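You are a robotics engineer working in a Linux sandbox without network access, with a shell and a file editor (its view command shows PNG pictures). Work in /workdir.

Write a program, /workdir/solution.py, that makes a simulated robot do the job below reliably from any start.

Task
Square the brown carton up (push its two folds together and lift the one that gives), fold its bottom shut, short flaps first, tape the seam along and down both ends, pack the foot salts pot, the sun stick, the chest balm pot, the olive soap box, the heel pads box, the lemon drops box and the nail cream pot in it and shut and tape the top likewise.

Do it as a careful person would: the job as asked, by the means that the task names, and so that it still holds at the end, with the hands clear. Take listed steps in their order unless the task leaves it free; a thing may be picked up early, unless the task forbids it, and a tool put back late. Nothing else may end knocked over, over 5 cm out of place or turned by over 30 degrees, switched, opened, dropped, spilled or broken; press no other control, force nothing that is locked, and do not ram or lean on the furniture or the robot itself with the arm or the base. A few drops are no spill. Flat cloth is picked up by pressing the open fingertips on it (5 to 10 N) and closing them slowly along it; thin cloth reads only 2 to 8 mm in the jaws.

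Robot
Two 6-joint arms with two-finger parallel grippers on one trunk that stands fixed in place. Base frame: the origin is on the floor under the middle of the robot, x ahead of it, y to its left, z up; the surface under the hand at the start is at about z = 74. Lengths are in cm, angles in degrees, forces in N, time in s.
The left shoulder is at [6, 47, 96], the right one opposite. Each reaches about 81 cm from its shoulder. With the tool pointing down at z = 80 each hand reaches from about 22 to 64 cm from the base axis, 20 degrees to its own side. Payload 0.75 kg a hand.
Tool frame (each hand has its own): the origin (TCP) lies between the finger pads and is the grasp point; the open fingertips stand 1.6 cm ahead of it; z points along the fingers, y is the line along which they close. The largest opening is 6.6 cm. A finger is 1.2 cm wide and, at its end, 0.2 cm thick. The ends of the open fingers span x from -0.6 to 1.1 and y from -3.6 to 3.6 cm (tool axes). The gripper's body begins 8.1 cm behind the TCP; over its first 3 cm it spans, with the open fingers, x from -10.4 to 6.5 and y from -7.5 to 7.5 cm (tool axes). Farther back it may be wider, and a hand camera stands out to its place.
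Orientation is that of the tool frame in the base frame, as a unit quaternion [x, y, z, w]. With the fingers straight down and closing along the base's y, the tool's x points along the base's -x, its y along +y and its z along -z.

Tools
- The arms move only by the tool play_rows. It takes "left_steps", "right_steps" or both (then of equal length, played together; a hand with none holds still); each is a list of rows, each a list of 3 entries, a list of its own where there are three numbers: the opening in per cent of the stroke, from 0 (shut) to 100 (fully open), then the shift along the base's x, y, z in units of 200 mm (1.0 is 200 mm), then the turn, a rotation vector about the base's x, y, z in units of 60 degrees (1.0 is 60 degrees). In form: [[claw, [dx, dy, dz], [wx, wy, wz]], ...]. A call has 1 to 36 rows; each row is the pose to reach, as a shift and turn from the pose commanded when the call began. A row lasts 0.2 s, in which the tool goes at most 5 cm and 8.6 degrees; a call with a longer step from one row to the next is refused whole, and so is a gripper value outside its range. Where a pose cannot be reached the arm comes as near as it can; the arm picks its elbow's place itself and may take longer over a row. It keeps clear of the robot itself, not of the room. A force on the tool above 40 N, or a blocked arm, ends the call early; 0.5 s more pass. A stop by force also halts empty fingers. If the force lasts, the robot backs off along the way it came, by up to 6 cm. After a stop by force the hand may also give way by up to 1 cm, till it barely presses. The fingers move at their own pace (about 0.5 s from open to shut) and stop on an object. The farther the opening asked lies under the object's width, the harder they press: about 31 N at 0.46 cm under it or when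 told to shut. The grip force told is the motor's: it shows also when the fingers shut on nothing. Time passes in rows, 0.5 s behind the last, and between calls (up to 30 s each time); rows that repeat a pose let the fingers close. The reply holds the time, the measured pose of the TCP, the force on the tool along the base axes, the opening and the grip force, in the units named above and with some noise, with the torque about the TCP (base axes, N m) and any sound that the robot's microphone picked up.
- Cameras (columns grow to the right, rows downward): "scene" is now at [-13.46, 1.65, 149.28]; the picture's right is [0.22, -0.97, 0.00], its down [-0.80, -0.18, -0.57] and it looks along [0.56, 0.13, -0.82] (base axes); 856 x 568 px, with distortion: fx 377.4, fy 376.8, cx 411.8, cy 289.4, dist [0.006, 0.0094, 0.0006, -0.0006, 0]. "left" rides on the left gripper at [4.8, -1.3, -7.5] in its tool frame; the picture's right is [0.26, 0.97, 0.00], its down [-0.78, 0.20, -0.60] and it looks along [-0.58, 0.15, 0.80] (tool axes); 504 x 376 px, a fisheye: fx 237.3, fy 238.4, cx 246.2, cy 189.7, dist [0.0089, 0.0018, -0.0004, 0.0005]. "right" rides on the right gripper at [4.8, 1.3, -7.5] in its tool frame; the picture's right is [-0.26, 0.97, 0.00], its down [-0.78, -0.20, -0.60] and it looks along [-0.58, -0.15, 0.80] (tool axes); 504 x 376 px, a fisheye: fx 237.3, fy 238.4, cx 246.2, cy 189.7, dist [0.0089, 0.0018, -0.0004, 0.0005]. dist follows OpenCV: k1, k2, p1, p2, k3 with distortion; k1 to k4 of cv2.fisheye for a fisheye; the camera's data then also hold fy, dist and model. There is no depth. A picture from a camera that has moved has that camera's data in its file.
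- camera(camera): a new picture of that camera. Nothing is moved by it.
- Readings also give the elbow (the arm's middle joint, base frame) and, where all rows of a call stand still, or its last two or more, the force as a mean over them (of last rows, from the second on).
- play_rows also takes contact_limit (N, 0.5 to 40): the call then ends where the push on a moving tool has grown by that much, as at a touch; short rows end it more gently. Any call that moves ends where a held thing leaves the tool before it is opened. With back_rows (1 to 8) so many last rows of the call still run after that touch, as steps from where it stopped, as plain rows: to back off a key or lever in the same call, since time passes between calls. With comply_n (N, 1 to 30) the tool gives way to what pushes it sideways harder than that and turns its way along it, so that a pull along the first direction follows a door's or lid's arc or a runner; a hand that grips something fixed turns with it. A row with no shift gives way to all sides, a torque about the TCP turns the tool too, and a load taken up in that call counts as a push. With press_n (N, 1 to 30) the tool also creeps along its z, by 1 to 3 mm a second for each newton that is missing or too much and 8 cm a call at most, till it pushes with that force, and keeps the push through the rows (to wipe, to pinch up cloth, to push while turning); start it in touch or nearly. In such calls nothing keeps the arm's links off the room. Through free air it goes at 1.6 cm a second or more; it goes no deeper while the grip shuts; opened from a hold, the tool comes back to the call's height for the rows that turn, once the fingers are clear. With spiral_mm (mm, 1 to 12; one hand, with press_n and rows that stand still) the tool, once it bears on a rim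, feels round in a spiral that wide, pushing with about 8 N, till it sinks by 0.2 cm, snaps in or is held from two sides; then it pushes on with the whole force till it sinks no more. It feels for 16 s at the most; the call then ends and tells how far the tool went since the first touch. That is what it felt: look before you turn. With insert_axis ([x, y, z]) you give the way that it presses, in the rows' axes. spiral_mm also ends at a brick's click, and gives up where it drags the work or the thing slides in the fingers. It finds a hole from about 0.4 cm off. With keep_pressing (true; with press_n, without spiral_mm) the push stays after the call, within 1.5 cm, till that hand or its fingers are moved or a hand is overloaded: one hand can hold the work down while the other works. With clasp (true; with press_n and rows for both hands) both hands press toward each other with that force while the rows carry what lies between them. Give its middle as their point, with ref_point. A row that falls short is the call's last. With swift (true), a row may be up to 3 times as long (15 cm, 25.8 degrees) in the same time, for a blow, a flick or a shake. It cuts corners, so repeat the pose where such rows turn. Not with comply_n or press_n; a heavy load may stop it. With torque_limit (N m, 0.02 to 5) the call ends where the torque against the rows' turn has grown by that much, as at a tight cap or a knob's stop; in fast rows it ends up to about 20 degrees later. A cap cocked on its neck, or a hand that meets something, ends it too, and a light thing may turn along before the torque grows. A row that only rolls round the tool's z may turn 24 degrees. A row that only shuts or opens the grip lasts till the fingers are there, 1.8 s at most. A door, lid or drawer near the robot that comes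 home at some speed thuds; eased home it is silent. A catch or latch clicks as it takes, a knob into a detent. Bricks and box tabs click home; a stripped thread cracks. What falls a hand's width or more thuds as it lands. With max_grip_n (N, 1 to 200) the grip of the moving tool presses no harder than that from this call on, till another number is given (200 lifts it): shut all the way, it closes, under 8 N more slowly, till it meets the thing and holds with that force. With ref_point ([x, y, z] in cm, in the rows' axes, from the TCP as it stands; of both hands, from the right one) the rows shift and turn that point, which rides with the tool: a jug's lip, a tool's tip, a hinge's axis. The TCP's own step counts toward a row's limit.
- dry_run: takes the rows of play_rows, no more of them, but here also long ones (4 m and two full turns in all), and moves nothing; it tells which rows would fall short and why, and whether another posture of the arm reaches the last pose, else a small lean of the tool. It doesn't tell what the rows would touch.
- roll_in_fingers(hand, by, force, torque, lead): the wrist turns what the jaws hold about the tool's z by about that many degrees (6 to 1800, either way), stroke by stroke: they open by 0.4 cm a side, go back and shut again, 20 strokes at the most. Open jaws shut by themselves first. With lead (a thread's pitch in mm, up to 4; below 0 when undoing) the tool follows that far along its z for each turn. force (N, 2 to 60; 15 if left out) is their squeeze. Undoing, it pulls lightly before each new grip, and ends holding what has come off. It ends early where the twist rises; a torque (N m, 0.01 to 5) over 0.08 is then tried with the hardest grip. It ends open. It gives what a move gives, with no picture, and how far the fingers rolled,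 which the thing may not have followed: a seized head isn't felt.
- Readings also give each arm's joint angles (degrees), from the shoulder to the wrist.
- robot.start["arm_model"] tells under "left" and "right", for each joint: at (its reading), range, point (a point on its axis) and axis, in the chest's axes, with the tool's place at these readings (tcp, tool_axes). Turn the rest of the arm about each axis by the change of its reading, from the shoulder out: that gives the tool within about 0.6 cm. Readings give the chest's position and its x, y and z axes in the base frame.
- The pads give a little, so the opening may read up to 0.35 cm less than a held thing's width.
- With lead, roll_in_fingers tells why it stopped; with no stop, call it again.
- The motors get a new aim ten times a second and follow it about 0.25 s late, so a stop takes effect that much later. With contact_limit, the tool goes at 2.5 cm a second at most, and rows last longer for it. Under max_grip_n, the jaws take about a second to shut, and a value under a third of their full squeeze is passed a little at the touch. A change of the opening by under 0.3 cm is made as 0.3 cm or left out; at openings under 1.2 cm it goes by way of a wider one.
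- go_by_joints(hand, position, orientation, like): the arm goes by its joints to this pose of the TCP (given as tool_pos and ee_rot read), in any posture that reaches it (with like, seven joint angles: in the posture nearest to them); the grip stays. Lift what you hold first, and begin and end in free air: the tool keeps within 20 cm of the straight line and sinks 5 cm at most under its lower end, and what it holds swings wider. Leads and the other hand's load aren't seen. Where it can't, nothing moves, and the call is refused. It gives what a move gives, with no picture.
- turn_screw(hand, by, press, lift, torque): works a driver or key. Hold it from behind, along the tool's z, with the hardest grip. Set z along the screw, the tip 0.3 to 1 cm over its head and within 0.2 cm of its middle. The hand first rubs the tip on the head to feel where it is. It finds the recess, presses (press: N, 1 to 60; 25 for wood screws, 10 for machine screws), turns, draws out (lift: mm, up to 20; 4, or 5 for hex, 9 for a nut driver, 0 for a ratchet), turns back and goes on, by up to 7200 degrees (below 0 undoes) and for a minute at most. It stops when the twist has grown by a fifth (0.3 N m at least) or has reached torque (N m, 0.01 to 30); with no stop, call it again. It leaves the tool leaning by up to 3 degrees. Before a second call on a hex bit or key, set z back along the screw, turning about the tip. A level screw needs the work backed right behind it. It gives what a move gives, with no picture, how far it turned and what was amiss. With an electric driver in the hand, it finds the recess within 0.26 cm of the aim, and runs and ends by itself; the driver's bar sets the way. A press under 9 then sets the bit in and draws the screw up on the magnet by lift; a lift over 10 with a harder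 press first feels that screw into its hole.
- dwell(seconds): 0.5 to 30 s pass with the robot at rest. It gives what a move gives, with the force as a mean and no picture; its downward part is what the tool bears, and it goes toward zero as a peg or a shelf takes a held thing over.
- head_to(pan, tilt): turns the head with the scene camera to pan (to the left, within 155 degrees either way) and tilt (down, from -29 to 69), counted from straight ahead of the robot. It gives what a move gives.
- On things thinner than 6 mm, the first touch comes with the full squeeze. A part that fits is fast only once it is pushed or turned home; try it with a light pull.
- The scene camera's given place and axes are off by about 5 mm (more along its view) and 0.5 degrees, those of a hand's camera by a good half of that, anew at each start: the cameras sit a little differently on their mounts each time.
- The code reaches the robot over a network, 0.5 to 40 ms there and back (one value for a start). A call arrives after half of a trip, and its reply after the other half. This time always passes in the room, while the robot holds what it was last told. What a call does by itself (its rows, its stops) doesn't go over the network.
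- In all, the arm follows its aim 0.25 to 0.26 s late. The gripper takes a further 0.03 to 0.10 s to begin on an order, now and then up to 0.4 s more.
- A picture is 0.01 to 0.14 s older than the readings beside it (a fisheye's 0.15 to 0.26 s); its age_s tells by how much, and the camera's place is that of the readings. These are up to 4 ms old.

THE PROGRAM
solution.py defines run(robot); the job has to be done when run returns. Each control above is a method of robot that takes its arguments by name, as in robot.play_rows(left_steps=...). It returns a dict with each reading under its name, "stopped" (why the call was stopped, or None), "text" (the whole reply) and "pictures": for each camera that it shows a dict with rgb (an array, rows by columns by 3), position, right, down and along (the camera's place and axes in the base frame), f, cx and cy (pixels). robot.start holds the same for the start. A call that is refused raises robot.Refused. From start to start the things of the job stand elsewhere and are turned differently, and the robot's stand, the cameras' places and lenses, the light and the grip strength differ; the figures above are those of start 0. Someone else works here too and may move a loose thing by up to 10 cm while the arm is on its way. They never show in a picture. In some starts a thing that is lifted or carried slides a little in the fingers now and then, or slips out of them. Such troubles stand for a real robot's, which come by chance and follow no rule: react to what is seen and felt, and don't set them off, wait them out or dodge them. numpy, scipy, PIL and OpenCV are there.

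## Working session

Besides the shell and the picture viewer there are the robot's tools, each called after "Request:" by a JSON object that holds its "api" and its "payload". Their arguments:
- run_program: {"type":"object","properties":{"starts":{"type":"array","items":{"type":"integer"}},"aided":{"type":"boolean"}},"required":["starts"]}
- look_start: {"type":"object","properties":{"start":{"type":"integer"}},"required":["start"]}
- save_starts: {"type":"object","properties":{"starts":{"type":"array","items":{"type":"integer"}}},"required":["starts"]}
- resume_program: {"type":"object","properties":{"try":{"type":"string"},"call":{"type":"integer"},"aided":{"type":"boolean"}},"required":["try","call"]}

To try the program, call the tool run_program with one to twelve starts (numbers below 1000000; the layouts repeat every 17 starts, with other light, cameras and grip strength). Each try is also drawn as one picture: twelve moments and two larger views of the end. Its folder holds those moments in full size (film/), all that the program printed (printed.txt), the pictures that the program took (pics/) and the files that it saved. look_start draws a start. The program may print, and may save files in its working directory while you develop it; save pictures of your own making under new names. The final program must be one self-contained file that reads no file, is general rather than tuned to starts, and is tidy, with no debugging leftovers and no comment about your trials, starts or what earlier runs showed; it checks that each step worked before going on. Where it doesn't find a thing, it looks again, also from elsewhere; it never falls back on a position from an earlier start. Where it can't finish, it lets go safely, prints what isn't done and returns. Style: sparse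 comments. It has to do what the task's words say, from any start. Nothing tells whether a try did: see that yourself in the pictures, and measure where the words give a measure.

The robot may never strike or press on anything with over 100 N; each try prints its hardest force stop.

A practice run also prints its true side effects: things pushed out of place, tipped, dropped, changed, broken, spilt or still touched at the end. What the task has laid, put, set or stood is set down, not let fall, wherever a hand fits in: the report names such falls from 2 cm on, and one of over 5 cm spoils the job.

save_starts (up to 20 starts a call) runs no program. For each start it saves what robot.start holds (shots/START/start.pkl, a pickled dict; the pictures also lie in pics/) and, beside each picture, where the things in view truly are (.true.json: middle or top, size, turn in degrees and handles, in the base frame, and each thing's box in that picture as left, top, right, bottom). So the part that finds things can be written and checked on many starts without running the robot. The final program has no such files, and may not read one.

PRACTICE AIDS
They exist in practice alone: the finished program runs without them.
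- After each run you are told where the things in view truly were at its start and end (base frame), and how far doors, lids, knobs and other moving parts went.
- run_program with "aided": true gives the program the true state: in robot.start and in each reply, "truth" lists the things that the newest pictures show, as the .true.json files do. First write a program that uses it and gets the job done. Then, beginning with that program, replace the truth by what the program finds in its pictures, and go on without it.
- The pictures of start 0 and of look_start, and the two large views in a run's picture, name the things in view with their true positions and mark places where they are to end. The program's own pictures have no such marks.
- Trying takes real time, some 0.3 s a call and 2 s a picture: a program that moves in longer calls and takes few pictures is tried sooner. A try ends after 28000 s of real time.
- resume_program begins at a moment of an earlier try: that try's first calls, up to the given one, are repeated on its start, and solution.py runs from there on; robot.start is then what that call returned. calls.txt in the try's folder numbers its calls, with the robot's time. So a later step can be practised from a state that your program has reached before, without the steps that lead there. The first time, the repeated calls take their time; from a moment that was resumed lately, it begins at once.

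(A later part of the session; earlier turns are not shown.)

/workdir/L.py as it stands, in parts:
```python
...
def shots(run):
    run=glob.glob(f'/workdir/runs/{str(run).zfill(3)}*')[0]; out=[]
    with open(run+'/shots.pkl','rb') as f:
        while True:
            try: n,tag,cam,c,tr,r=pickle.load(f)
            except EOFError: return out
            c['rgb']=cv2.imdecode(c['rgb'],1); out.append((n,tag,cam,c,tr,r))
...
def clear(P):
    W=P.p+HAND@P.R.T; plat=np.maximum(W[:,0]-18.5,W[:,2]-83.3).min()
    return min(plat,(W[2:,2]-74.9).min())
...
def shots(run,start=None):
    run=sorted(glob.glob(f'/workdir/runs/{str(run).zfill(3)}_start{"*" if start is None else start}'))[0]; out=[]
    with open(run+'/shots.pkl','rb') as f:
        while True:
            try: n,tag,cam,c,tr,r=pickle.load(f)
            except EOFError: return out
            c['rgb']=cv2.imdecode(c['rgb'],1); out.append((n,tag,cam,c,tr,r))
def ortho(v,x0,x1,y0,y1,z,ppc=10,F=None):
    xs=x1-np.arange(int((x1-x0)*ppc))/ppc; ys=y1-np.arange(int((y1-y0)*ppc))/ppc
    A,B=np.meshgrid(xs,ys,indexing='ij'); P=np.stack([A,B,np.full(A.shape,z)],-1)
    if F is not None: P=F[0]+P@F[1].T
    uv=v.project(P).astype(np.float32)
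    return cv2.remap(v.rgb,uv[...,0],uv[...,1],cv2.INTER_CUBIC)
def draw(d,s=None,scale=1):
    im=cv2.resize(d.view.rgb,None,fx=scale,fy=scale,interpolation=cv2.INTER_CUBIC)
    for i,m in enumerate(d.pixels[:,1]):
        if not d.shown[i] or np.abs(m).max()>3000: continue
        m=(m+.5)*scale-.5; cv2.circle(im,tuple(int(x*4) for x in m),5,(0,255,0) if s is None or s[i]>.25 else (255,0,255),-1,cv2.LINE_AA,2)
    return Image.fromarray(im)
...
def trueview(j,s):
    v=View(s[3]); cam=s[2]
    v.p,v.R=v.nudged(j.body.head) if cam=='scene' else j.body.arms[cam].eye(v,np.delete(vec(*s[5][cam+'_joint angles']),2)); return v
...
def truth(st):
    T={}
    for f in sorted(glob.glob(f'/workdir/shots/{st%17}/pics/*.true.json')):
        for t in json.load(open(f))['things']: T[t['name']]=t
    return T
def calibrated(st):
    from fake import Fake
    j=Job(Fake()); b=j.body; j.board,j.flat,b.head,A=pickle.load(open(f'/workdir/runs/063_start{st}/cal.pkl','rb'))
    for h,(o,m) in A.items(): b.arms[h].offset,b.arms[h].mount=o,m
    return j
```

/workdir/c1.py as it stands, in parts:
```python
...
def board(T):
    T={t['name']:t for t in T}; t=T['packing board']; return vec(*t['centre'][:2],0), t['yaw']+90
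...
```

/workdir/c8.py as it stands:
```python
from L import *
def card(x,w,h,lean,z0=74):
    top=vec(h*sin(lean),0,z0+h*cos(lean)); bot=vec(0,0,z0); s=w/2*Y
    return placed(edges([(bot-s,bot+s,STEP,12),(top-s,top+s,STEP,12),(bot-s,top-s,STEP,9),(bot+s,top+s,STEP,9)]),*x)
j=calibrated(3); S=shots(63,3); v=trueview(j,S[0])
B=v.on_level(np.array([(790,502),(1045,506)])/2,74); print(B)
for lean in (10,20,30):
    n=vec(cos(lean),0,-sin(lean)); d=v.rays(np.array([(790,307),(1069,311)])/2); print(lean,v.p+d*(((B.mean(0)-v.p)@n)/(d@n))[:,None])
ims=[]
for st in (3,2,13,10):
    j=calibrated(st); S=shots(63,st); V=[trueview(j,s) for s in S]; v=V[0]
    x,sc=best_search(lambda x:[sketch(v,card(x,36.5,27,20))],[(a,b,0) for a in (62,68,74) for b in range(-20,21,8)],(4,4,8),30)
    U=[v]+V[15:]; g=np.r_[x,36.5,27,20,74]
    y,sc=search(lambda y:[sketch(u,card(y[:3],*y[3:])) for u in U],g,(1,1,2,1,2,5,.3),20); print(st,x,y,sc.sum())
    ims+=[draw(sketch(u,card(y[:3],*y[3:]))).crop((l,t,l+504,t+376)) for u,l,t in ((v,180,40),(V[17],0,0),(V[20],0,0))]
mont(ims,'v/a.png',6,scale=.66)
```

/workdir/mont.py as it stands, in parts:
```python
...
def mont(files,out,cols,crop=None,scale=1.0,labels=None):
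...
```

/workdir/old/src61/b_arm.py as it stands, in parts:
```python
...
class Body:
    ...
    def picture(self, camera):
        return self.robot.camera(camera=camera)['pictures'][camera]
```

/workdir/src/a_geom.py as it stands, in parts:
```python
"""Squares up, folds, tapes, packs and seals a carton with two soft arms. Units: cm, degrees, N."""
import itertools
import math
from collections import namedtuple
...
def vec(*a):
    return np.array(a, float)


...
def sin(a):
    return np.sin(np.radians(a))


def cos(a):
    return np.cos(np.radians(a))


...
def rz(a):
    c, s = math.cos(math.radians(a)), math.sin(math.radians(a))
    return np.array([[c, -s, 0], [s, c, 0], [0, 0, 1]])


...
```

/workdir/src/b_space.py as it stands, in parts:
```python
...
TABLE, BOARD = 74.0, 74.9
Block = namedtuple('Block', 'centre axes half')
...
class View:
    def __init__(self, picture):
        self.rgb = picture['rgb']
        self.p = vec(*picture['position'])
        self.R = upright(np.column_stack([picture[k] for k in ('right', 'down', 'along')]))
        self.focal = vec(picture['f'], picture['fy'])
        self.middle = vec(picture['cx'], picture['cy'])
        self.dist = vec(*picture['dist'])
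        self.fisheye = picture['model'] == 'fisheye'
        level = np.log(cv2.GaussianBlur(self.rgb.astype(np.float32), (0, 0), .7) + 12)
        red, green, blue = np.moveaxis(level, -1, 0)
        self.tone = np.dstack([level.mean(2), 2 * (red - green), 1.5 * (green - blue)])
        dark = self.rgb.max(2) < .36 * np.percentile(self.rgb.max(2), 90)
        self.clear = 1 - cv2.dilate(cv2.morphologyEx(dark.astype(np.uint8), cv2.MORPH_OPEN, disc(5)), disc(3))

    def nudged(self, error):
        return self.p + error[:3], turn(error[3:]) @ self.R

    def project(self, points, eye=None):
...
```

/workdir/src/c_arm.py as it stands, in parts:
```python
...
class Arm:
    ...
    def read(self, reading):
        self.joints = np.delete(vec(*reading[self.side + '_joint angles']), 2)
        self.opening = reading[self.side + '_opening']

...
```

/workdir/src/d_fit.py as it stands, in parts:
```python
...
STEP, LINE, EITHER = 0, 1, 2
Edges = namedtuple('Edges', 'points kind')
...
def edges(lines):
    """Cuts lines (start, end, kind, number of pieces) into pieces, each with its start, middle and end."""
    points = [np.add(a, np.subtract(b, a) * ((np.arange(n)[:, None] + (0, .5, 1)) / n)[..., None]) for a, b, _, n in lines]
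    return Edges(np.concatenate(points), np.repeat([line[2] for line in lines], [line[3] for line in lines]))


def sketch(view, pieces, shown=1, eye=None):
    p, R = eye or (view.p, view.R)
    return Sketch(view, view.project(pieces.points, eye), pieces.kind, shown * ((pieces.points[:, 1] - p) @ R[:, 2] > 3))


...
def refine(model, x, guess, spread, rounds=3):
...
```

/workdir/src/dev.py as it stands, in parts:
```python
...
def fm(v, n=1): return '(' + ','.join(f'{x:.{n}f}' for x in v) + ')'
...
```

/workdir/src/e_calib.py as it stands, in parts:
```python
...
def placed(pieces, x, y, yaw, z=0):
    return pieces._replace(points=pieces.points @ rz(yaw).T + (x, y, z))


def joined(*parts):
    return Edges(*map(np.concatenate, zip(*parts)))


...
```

View /workdir/v/a.png

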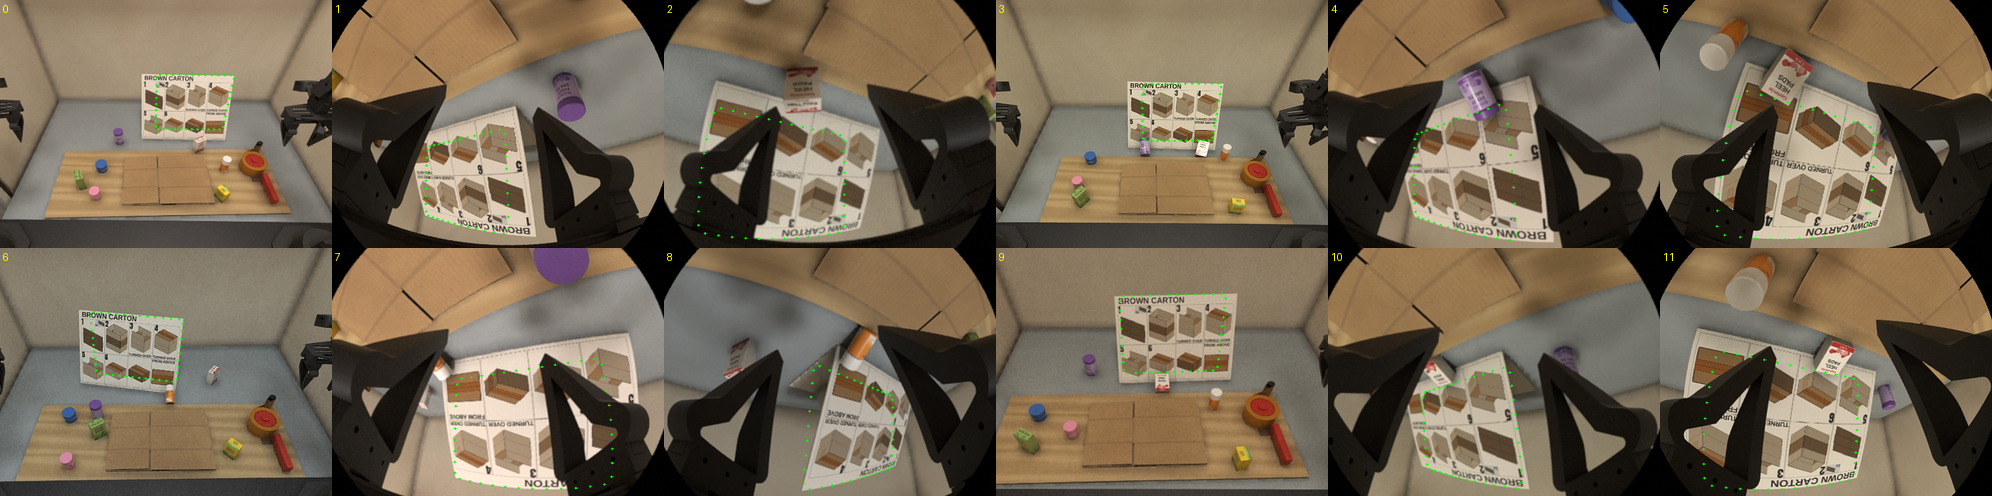

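```bash
cd /workdir && sed -i 's/36.5,27,20/42,29.7,30/g; s/for a in (62,68,74)/for a in (60,66,72)/' c8.py && python c8.py | tail -4; cat > src/f_items.py <<'E'


# ---------------------------------------------------------------- finding the goods

HUES = {'blue': [(-.65, -.75), (-.9, -.95), (-1.15, -1.1)], 'purple': [(-.03, -.7), (.1, -.9), (.28, -1.2)],
        'pink': [(.38, -.4), (.6, -.55), (.42, -.66)], 'green': [(-.36, .33), (-.55, .3)],
        'yellow': [(.05, .75), (-.05, 1.05), (.15, 1.1)], 'orange': [(.65, .65), (.5, .5), (.7, .85)],
        'red': [(.65, -.15), (1, -.05), (1.4, .1)], 'white': [(-.2, -.3)],
        'grey': [(-.39, -.45)], 'wood': [(0, 0), (.1, .03), (-.1, -.08), (.25, .18)]}


def hue_maps(view, wood):
    """How far each pixel has each hue; wood is the board's own tone for this camera."""
    tone = view.tone - wood
    like = {name: np.max([np.exp(-((tone[..., 1] - a) ** 2 + (tone[..., 2] - b) ** 2) / .035) for a, b in hues], 0)
            for name, hues in HUES.items()}
    bright = np.clip((tone[..., 0] - .25) / .15, 0, 1)
    like['white'], like['grey'] = like['white'] + like['grey'] * bright, like['grey'] * (1 - bright)
    total = sum(like.values()) + 1e-3
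    return {name: np.where(view.clear, share / total, .3).astype(np.float32) for name, share in like.items()}


def wood_tone(views, board):
    spots = np.array([(x, y, BOARD) for x in range(-12, 17, 2) for y in range(-44, 45, 2) if abs(y) > 19])
    spots = spots @ rz(board[2]).T + (*board[:2], 0)
    return np.median(np.vstack([sample(view.tone, view.project(spots))[sample(view.clear, view.project(spots)) > 0]
                                for view in views]), 0)


def sample(image, pixels, outside=0):
    flat = pixels.reshape(-1, 2).astype(np.float32)
    grid = np.resize(flat, (len(flat) // 1000 + 1, 1000, 2))
    values = cv2.remap(image, grid, None, cv2.INTER_LINEAR, borderValue=(outside,) * 3)
    return values.reshape(-1, *image.shape[2:])[:len(flat)].reshape(*pixels.shape[:-1], *image.shape[2:])


class Item:
    """A pot or a box. It is painted in bands, each (up to this share of its height, its hues)."""

    def __init__(self, name, size, mark, *bands):
        self.name, self.mark, self.round = name, mark, len(size) == 2
        self.size = vec(size[0], *size[-2:])
        self.centre = self.axes = None
        self.packed = False
        angles = np.arange(12) * 30
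        ring = np.column_stack([cos(angles), sin(angles)]) if self.round else vec((1, 1), (-1, 1), (-1, -1), (1, -1))
        n = len(ring)
        self.corners = np.vstack([np.column_stack([ring, np.full(n, z)]) for z in (-1, 1)]) * self.size / 2
        one, following = np.eye(2 * n), np.roll(np.arange(n), -1)
        low, high = one[:n], one[n:]
        across, ups = ((.5,), (.08, .25, .42, .58, .75, .92)) if self.round else ((.12, .5, .88), (.08, .3, .5, .7, .92))
        spots = [((1 - u) * ((1 - t) * low[i] + t * low[k]) + u * ((1 - t) * high[i] + t * high[k]), i, u)
                 for i, k in enumerate(following) for t in across for u in ups]
        spots += [(r * cap[i] + (1 - r) * cap.mean(0), n + u, u) for u, cap in enumerate((low, high))
                  for i in range(0, n, n // 4) for r in (.3, .8)]
        self.spots, self.spot_face, heights = map(np.array, zip(*spots))
        self.spot_band = np.searchsorted([band[0] for band in bands], heights)
        self.hues = [band[1:] for band in bands]
        rims = [(i, k, i, n) for i, k in enumerate(following)] + [(n + i, n + k, i, n + 1) for i, k in enumerate(following)]
        self.rims = np.array(rims + [(k, n + k, i, k) for i, k in enumerate(following)])
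        sides = np.cross(self.corners[following] - self.corners[:n], Z) * self.size[2]
        cap = self.size[0] * self.size[1] * (.75 if self.round else 1)
        self.faces = np.vstack([sides, -cap * Z, cap * Z])
        self.face_middles = np.vstack([(self.corners[:n] + self.corners[n + following]) / 2, np.outer((-.5, .5), self.size * Z)])

    @property
    def tilt(self):
        return math.degrees(math.acos(min(1, abs(self.axes[2, 2]))))

    def block(self):
        return Block(self.centre, self.axes, self.size / 2 * ((.9, .9, 1) if self.round else 1))

    def likeness(self, view, centres, axes, outline=True):
        """How well each of these poses explains a view, from about 0 to 2."""
        pixels = view.project(centres[:, None] + self.corners @ axes.transpose(0, 2, 1))
        eye = np.einsum('hi,hij->hj', view.p - centres, axes)
        facing = ((eye[:, None] - self.face_middles) * self.faces).sum(2)
        weight = facing.clip(0)[:, self.spot_face] / np.bincount(self.spot_face)[self.spot_face]
        at, painted = self.spots @ pixels, np.zeros(weight.shape)
        for i, hues in enumerate(self.hues):
            painted[:, self.spot_band == i] = sample(view.hue(hues), at[:, self.spot_band == i], .3)
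        score = (painted * weight).sum(1) / weight.sum(1)
        if not outline:
            return score
        a, b = pixels[:, self.rims[:, 0]], pixels[:, self.rims[:, 1]]
        length = np.linalg.norm(b - a, axis=2) + 1e-6
        nx, ny = np.moveaxis((b - a)[..., ::-1] * (1, -1) / length[..., None], -1, 0)[..., None]
        length = length * (facing[:, self.rims[:, 2]] * facing[:, self.rims[:, 3]] < 0)
        along = a[:, :, None] + (b - a)[:, :, None] * vec(.12, .38, .62, .88)[:, None]
        xx, xy, yy = np.moveaxis(sample(view.slopes, along), -1, 0)
        edge = np.sqrt((xx * nx * nx + 2 * xy * nx * ny + yy * ny * ny).clip(0))
        middle = pixels.mean(1)[:, None, None]
        spilt = sample(view.hue((self.mark,)), middle + (along - middle) * 1.22, .3)
        return score + ((edge / (edge + .07) - .6 * spilt).mean(2) * length).sum(1) / (length.sum(1) + 1e-6)

    def posed(self, x, floor):
        """Poses from rows of (x, y, spin, tilt about x, tilt about y, lowest height); floor(points) is what bears it."""
        axes = (Rotation.from_rotvec(np.radians(x[:, 3:6] * (1, 1, 0))) * Rotation.from_euler('z', x[:, 2:3], True)).as_matrix()
        corners = self.corners @ axes.transpose(0, 2, 1) + x[:, None, :3] * (1, 1, 0)
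        return np.column_stack([x[:, :2], (floor(corners) - corners[..., 2]).max(1) + x[:, 5]]), axes

    def best_pose(self, views, floor, crowd, spread, rounds=9):
        rng = np.random.default_rng(0)
        for i in range(rounds):
            score = sum(self.likeness(view, *self.posed(crowd, floor)) for view in views) / len(views) - .1 * crowd[:, 5] ** 2
            order = np.argsort(-score)[:16]
            best, top = crowd[order], score[order[0]]
            crowd = np.vstack([best, best[(16 * rng.random(150) ** 1.5).astype(int)] + rng.normal(0, spread * .7 ** i, (150, 6))])
        return top, best[0]

    def fit(self, views, floor, near, within=2.5):
        """Takes the pose round a place that suits the views best, standing or toppled, and returns how well it does."""
        rng = np.random.default_rng(1)
        spin = 0 if self.round else 1
        crowd = np.column_stack([near[:2] + rng.uniform(-within, within, (1400, 2)), spin * rng.uniform(0, 180, 1400),
                                 np.zeros((1400, 3))])
        standing = self.best_pose(views, floor, crowd[:400], vec(.6, .6, 15 * spin, 0, 0, 0))
        heading, tilt = rng.uniform(0, 360, 1400), np.minimum(rng.uniform(15, 130, 1400), 90)
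        crowd[:, 3:5] = np.column_stack([-sin(heading), cos(heading)]) * tilt[:, None]
        crowd[:, 2] = spin * (heading + 90 * rng.integers(0, 2, 1400))
        toppled = self.best_pose(views, floor, crowd, vec(.6, .6, 10 * spin, 10, 10, .15), 11)
        score, x = toppled if toppled[0] > standing[0] + .04 and np.hypot(*toppled[1][3:5]) > 14 else standing
        self.centre, self.axes = (part[0] for part in self.posed(x[None], floor))
        return score

    def likely_places(self, view, floor, count=3):
        spots = np.array([(x, y, 77.5) for x in np.arange(20, 78, 1.5) for y in np.arange(-66, 66, 1.5)])
        marked = sample(cv2.blur(view.hue((self.mark,)) * view.clear, (21, 21)), view.project(spots))
        spots, marked = spots[marked > .012], marked[marked > .012]
        places = []
        if len(spots):
            scores = [self.likeness(view, *self.posed(np.column_stack([spots[:, :2], np.tile(rest, (len(spots), 1))]), floor), False)
                      for rest in ((0, 0, 0, 0), (90, 0, 0, 0), (90, 0, 70, 0), (0, 90, 0, 0), (0, -90, 0, 0), (90, 0, -90, 0))]
            for spot in spots[np.argsort(-np.max(scores, 0) - 3 * marked.clip(0, .08))]:
                if len(places) < count and all(np.linalg.norm(spot - place) > 5 for place in places):
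                    places.append(spot)
        return places


def goods():
    return [Item('foot salts pot', (4.6, 7.5), 'purple', (1, 'purple')),
            Item('sun stick', (3.6, 7.8), 'orange', (.6, 'orange'), (1, 'white')),
            Item('chest balm pot', (5, 4.2), 'blue', (1, 'blue')),
            Item('olive soap box', (5, 3, 7.5), 'green', (1, 'green')),
            Item('heel pads box', (5, 2.8, 7), 'red', (.2, 'red', 'pink'), (1, 'white', 'red')),
            Item('lemon drops box', (4.5, 3.2, 6), 'yellow', (.35, 'yellow', 'green'), (.95, 'yellow'), (1, 'yellow', 'green')),
            Item('nail cream pot', (4.2, 5), 'pink', (1, 'pink'))]
E
python - <<'E'
s=open('/workdir/src/b_space.py').read()
s=s.replace("""    def nudged(self, error):""","""    @functools.cached_property
    def slopes(self):
        dx, dy = (cv2.Sobel(self.tone, cv2.CV_32F, *order, scale=1 / 8) * self.clear[..., None] for order in ((1, 0), (0, 1)))
        return np.dstack([(dx * dx).sum(2), (dx * dy).sum(2), (dy * dy).sum(2)])

    def hue(self, names):
        if not self.hues:
            self.hues = {(name,): share for name, share in hue_maps(self, self.wood).items()}
        if names not in self.hues:
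            self.hues[names] = np.where(self.clear, sum(self.hues[name,] for name in names), np.float32(.3))
        return self.hues[names]

    def nudged(self, error):""")
s=s.replace("""    def __init__(self, picture):
        self.rgb = picture['rgb']
""","""    def __init__(self, picture, wood=None):
        self.rgb, self.wood, self.hues = picture['rgb'], wood, {}
""")
open('/workdir/src/b_space.py','w').write(s)
s=open('/workdir/src/a_geom.py').read()
s=s.replace("import itertools\n","import functools\nimport itertools\n")
open('/workdir/src/a_geom.py','w').write(s)
E
cat > c9.py <<'E'
from L import *
import time,sys
def outline(im,v,it,col=(0,255,255),scale=1):
    px=(v.project(it.centre+it.corners@it.axes.T)+.5)*scale-.5
    cv2.polylines(im,[cv2.convexHull((px*4).astype(np.int32))],True,col,1,cv2.LINE_AA,2)
def setup(st):
    j=calibrated(st); S=shots(63,st); V=[trueview(j,s) for s in S]
    for cam in ('scene','left','right'):
        U=[v for v,s in zip(V,S) if s[2]==cam]; w=wood_tone(U[:7],j.board)
        for v in U: v.wood=w
    def floor(P):
        q=(P[...,:2]-j.board[:2])@rz(j.board[2])[:2,:2]; return np.where((np.abs(q[...,0])<17)&(np.abs(q[...,1])<47),BOARD,TABLE)
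    T=truth(st); tb=T['packing board']; off=lambda p: np.r_[j.board[:2],0]+rz(j.board[2]-(tb['yaw']+90))@(vec(*p)-vec(*tb['centre'][:2],0))
    return j,S,V,floor,T,off
if __name__=='__main__':
  ims=[]
  for st in (0,2,3,7,9,10,13,16):
    j,S,V,floor,T,off=setup(st); v=V[0]; im=cv2.resize(v.rgb,None,fx=2,fy=2,interpolation=cv2.INTER_CUBIC); t0=time.time(); line=''
    for it in goods():
        c=off(T[it.name]['centre']); res=[]
        for p in it.likely_places(v,floor): res.append((it.fit([v],floor,p),it.centre,it.axes))
        res.sort(key=lambda r:-r[0]); _,it.centre,it.axes=res[0]; outline(im,v,it,scale=2); e=np.linalg.norm(it.centre-c)
        line+=f" {it.name[:4]} {e:.1f} t{it.tilt:.0f}/{T[it.name]['tilt']} s{fm([r[0] for r in res],2)}"
    print(st,line,round(time.time()-t0,1)); ims.append(Image.fromarray(im[390:750,430:1330]))
  mont(ims,'v/a.png',2)
E
python c9.py
```

```text
3 [ 66.25 -15.2   -0.31] [ 65.81 -15.26  -0.68  42.17  30.14  29.16  74.36] 123.41731180237193
2 [ 60.19 -10.45  -1.2 ] [ 59.93 -10.38  -1.31  42.33  30.28  29.67  74.15] 125.09331473937479
13 [64.77 11.97 -7.87] [64.31 12.18 -9.25 42.11 30.1  29.22 74.42] 131.80171085907523
10 [66.41 -9.69  3.47] [65.96 -9.72  3.32 42.08 30.07 29.39 74.55] 140.7505980161683
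0  foot 2.9 t87/0 s(1.68,1.66,1.66) sun  20.6 t64/89 s(1.22,1.20,1.02) ches 1.2 t58/0 s(1.79,1.78,1.71) oliv 0.2 t0/0 s(1.72,1.72,1.67) heel 42.9 t29/0 s(1.66,1.59,1.40) lemo 0.5 t0/0 s(1.77,1.77,1.77) nail 0.3 t0/0 s(1.68,1.68,0.94) 1.6
2  foot 0.4 t0/55 s(1.67,1.67,1.57) sun  0.1 t0/0 s(1.43,1.23,1.21) ches 1.2 t64/0 s(1.79,1.76,1.70) oliv 0.2 t0/0 s(1.76,1.76,1.15) heel 37.5 t34/52 s(1.66,1.65,1.59) lemo 0.1 t0/0 s(1.76,1.76,1.75) nail 1.1 t41/0 s(1.71,1.71,1.44) 1.6
3  foot 0.2 t0/0 s(1.66,1.66,1.63) sun  2.6 t43/0 s(1.58,1.24,1.20) ches 1.3 t35/0 s(1.78,1.78,1.69) oliv 0.2 t0/0 s(1.64,1.64,1.48) heel 25.1 t62/0 s(1.68,1.65,1.60) lemo 0.5 t0/0 s(1.74,1.74,1.53) nail 0.2 t0/0 s(1.67,1.67,1.67) 1.6
7  foot 1.5 t78/0 s(1.66,1.66,1.62) sun  0.7 t19/0 s(1.41,1.22,1.21) ches 1.1 t44/0 s(1.79,1.79,1.71) oliv 0.2 t0/0 s(1.69,1.69,1.68) heel 25.5 t31/0 s(1.66,1.60,1.53) lemo 0.3 t0/0 s(1.71,1.71,1.71) nail 1.1 t40/0 s(1.67,1.65,1.55) 1.7
9  foot 0.6 t83/89 s(1.65,1.62,1.42) sun  14.5 t53/89 s(1.39,1.25,1.22) ches 1.0 t28/0 s(1.73,1.69,1.69) oliv 0.1 t0/0 s(1.74,1.74,1.63) heel 14.0 t60/0 s(1.70,1.62,1.59) lemo 0.3 t0/0 s(1.74,1.74,1.74) nail 0.2 t0/0 s(1.69,1.69,1.06) 1.6
10  foot 2.5 t88/0 s(1.67,1.66,1.66) sun  2.5 t42/0 s(1.51,1.21,1.21) ches 1.2 t59/0 s(1.79,1.79,1.68) oliv 0.4 t0/0 s(1.63,1.63,1.37) heel 45.1 t41/75 s(1.65,1.59,1.56) lemo 0.2 t0/0 s(1.74,1.74,1.64) nail 0.5 t0/0 s(1.67,1.67,1.23) 1.5
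13  foot 1.1 t66/0 s(1.68,1.67,1.23) sun  1.3 t48/71 s(1.43,1.23,1.21) ches 1.5 t55/0 s(1.79,1.79,1.71) oliv 0.1 t0/0 s(1.75,1.75,1.15) heel 44.7 t29/0 s(1.65,1.59,1.51) lemo 0.4 t0/0 s(1.74,1.74,1.72) nail 0.2 t0/0 s(1.69,1.69,1.69) 1.5
16  foot 0.7 t82/89 s(1.67,1.66,1.64) sun  0.8 t80/89 s(1.40,1.20,1.16) ches 0.4 t64/0 s(1.76,1.69,1.61) oliv 1.3 t85/0 s(1.64,1.64,1.64) heel 16.3 t61/0 s(1.67,1.60,1.43) lemo 0.4 t0/0 s(1.78,1.78,1.69) nail 0.3 t0/0 s(1.69,1.69,0.78) 1.5
```

View /workdir/v/a.png

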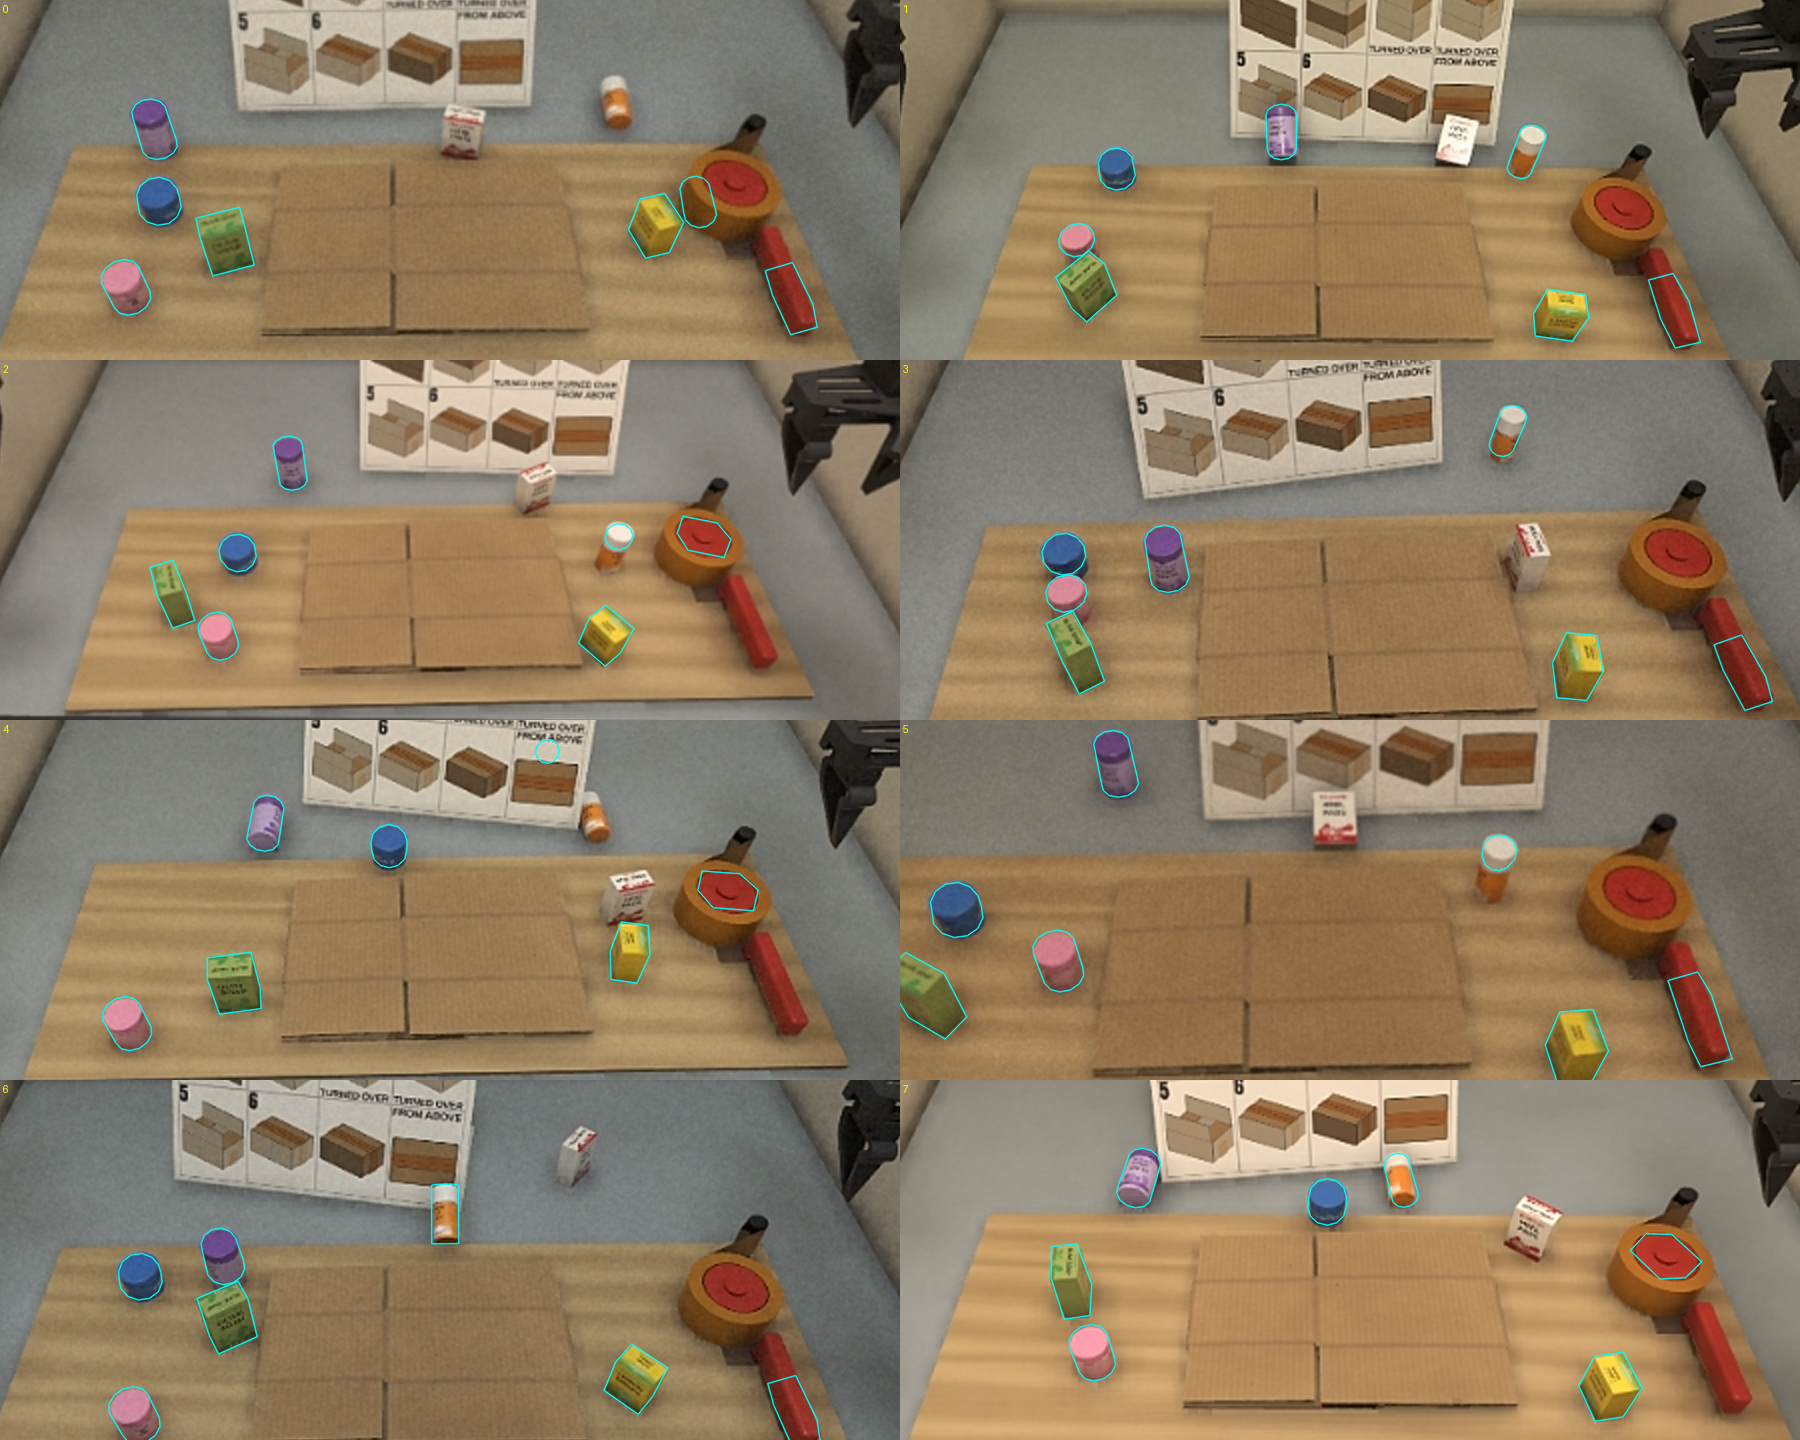

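```bash
cd /workdir && cat > c10.py <<'E'
from c9 import *
ims=[]
for st,G in ((3,(43.4,-45.0,2)),(13,(38.1,-41.4,0))):
    j,S,V,floor,T,off=setup(st); c=off((G[0],G[1],0)); F=(c,rz(j.board[2]))
    for i,z in ((0,80.7),(18,80.7),(19,80.7),(18,77.8),(19,77.8)):
        im=ortho(V[i],-17,19,-9,9,z,20,F)
        for x in range(-15,19,5): cv2.line(im,(0,(19-x)*20),(360,(19-x)*20),(0,255,255) if x else (255,255,255),1)
        for y in (-5,0,5): cv2.line(im,((9-y)*20,0),((9-y)*20,720),(0,255,255) if y else (255,255,255),1)
        ims.append(Image.fromarray(im))
mont(ims[:5],'v/a.png',5)
E
python c10.py; tail -n 42 runs/052_start3/solution.py
```

```text
def gunframe(t,lean):
    u=-(Z*cos(lean)+t*sin(lean)); v=Z*sin(lean)-t*cos(lean); return np.column_stack([u,v,np.cross(u,v)])
def diag(c,n,s,q,up,az=50,sig=19):
    m=np.cross(n,Z); d=-n*cos(az)-m*sin(az); return tip_at(c+s*n+q*m+up*Z,frame(d*cos(sig)-Z*sin(sig),np.cross(d,Z)),0)
po,Ro=vec(-19.02,3.35,-1.22),frame(vec(.57,0,-.82),-Y); ROLLER=Ro.T@-po
def run(robot):
    robot=Spy(robot)
    if STATE: b=restore(STATE,robot)
    else:
        b=Body(robot)
        for h,(p,R) in RESUME[0].items():
            a=b.arms[h]; a.sent=np.array(p),np.array(R); a.aim=Pose(*a.sent); a.q=inverse(h,*a.sent,a.joints); a.grip=0
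        b.right.load=4.2,Ro.T@(vec(-11,4,0)-po)
    b.picture('scene'); c,n=vec(37.4,-9.35,92.2),unit(vec(-.85,.53,0)); m=np.cross(n,Z); B=np.column_stack([n,m,Z])
    off=vec(0,.35,.2)
    def T(s,dz,l,fn=0,fz=0): G=gunframe(n,l); return Pose(c+B@vec(s,0,dz)+B@off+G@po,G@Ro,0,(fn*n+fz*Z,ROLLER))
    def rep(tag,cam=0):
        b.picture('scene'); s=f'{robot.n} {tag} read {fm((b.right.p+b.right.R@ROLLER-c)@B)}'
        try: c1,n1=tbox(b)
        except KeyError: c1,n1=c,n
        if 'red tape gun' in robot.T:
            o,G=guntrue(b); B1=np.column_stack([n1,np.cross(n1,Z),Z]); u=G[:,0]@B1
            rep.e=(o-c1)@B1; s+=f' true {fm((o-c1)@B1)} lean {atan(-u[0],-u[2]):.0f} side {57*u[1]:.0f} box{fm(((c1-c)@B)[:2])}'
        print(s,flaps(b)[:11],*b.sounds); b.sounds=[]
        if cam: b.picture('left')
    def mv(*p,cam=0): b.go(right=T(*p),speed=.7,spin=4,hold=1); rep(p,cam)
    def free(*p): b.go(right=T(*p),speed=1.5); b.settle('right'); rep(('free',p))
    robot.n=max(robot.n,203)
    if not STATE:
        b.go(right=T(-16,5,10)); free(-14.5,-3.8,-8)
        mv(-12,-3.8,-8,7); mv(-12,-1.3,-8,7); mv(-12,1.2,-8,7); mv(-12.3,3.5,0,2); free(-9.7,3,0); mv(-9.7,1.8,0,0,-6); mv(-6.5,1.8,0,0,-6); mv(-3,1.8,0,0,-6)
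        b.go(left=[diag(c,n,2.5,-2,2),diag(c,n,0,5.5,2),diag(c,n,0,5.5,-1.5)],speed=1,hold=2)
        mv(.5,1.8,0,0,-6); mv(3.5,1.8,0,0,-6); mv(6.5,1.8,0,0,-6); mv(9.6,1.8,0,0,-6); save(b,'top')
    mv(10.3,3,0); mv(12,3,60); mv(13.5,1.5,60); free(13.5,-.4,60)
    mv(12,-.4,60,-6); mv(12,-2.7,60,-6); mv(12,-5,60,-6); save(b,'wall')
    mv(14,-6,55); mv(19,-5,45); mv(23,0,35,cam=1)
    c,n=tbox(b)
    b.go(left=[diag(c,n,0,5.5,4),diag(c,n,5,12,12)])
    P=Pose(vec(39.3,-47.6,77),rz(189)@DOWN,0)
    b.go(right=T(20,12,35)); b.go(right=b.swing('right',shifted(P,25*Z))); b.go(right=shifted(P,13*Z)); b.settle('right')
    b.go(right=shifted(P,.3*Z),speed=1); b.right.load=None; b.go(right=P._replace(grip=5),hold=3); b.go(right=shifted(P,15*Z)._replace(grip=5)); b.right.bias[:]=0; b.settle('right','left')
    b.picture('right'); print(robot.T.get('red tape gun')); b.picture('scene'); b.picture('left'); print(flaps(b)); save(b,'taped')
```

View /workdir/v/a.png

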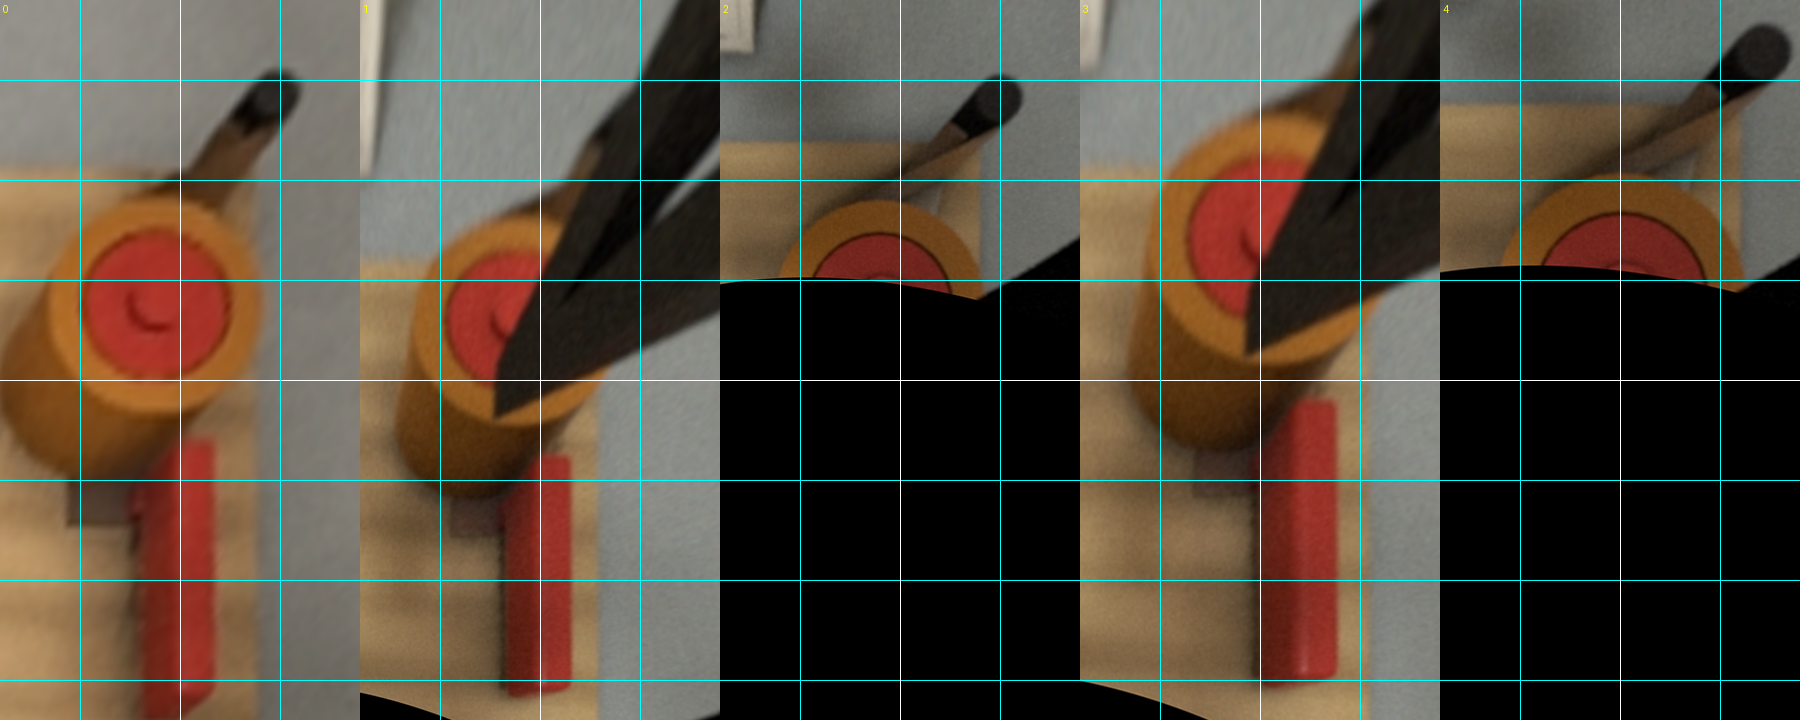

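```bash
cd /workdir && cat > c11.py <<'E'
from c9 import *
def ring(x,y,z,r,n,kind=STEP):
    a=(np.arange(n)[:,None]+(0,.5,1))*360/n; return Edges(np.stack([x+r*cos(a),y+r*sin(a),z+0*a],-1),np.full(n,kind))
def gun(g):
    cx,cy,r1,z1,r2,z2,ox,oy,oz,ro,h0,h1,hy0,hy1,hz=g
    return joined(ring(cx,cy,z1,r1,14),ring(cx,cy,z2,r2,12,EITHER),ring(ox,oy,oz,ro,6),edges([((h0,hy0,hz),(h1,hy0,hz),STEP,5),((h0,hy1,hz),(h1,hy1,hz),STEP,5),((h0,hy0,hz),(h0,hy1,hz),STEP,1),((h1,hy0,hz),(h1,hy1,hz),STEP,1)]))
G0=vec(3.7,1.2,5.2,80.3,3.7,80.4,14.2,-5,80.5,1.15,-15.3,-3.3,-2.8,-.7,79.6); ims=[]
for st,G in ((3,(43.4,-45.0,2)),(13,(38.1,-41.4,0)),(2,(38.9,-45.5,0)),(10,(43.6,-37.8,1)),(16,(43.9,-45.5,0)),(0,(43.4,-42.7,0))):
    j,S,V,floor,T,off=setup(st); c=off((G[0],G[1],0)); U=[V[0]]+V[8:15]+V[18:]
    for v in U: v.clear=np.maximum(v.clear,cv2.circle(np.zeros_like(v.clear),tuple(v.project(c+(14.2,-5,80)).astype(int)),int(600/np.linalg.norm(v.p-c-(14,-5,80))),1,-1))
    m=lambda g:[sketch(v,placed(gun(g),c[0],c[1],j.board[2])) for v in U]
    g,sc=refine(m,G0,G0,np.full(15,.4),6); print(st,g,sc.sum())
    if st in (3,13): ims+=[draw(d,scale=2).crop(b) for d,b in ((m(g)[0],(950,450,1450,800)),(m(g)[-3],(0,0,700,500)),(m(g)[-2],(0,0,600,350)))]
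mont(ims,'v/a.png',3)
E
python c11.py
```

```text
3 [  3.89   0.81   5.42  80.04   3.64  80.16  14.2   -5.08  80.51   1.13 -15.33  -2.82  -2.34  -0.67  79.62] 85.6150532097814
13 [  3.93   1.12   5.41  80.35   3.7   80.4   14.39  -4.98  80.49   1.2  -15.23  -3.31  -2.56  -0.79  79.19] 87.83722177616973
2 [  3.74   0.79   5.4   79.89   3.7   79.93  13.99  -4.94  80.51   1.15 -15.36  -2.74  -2.51  -0.84  79.38] 86.78775187188386
10 [  3.44   1.01   5.37  80.47   3.64  80.51  13.95  -5.03  80.55   1.19 -15.52  -2.58  -2.75  -0.99  79.29] 112.1714789716635
16 [  3.53   0.87   5.34  80.22   3.61  80.3   13.81  -4.99  80.53   1.23 -15.52  -2.62  -2.71  -0.95  79.26] 87.73694882468382
0 [  3.98   1.15   5.45  80.38   3.68  80.49  14.66  -5.04  80.42   1.21 -15.05  -2.43  -2.74  -0.96  79.23] 90.97223584815146
```

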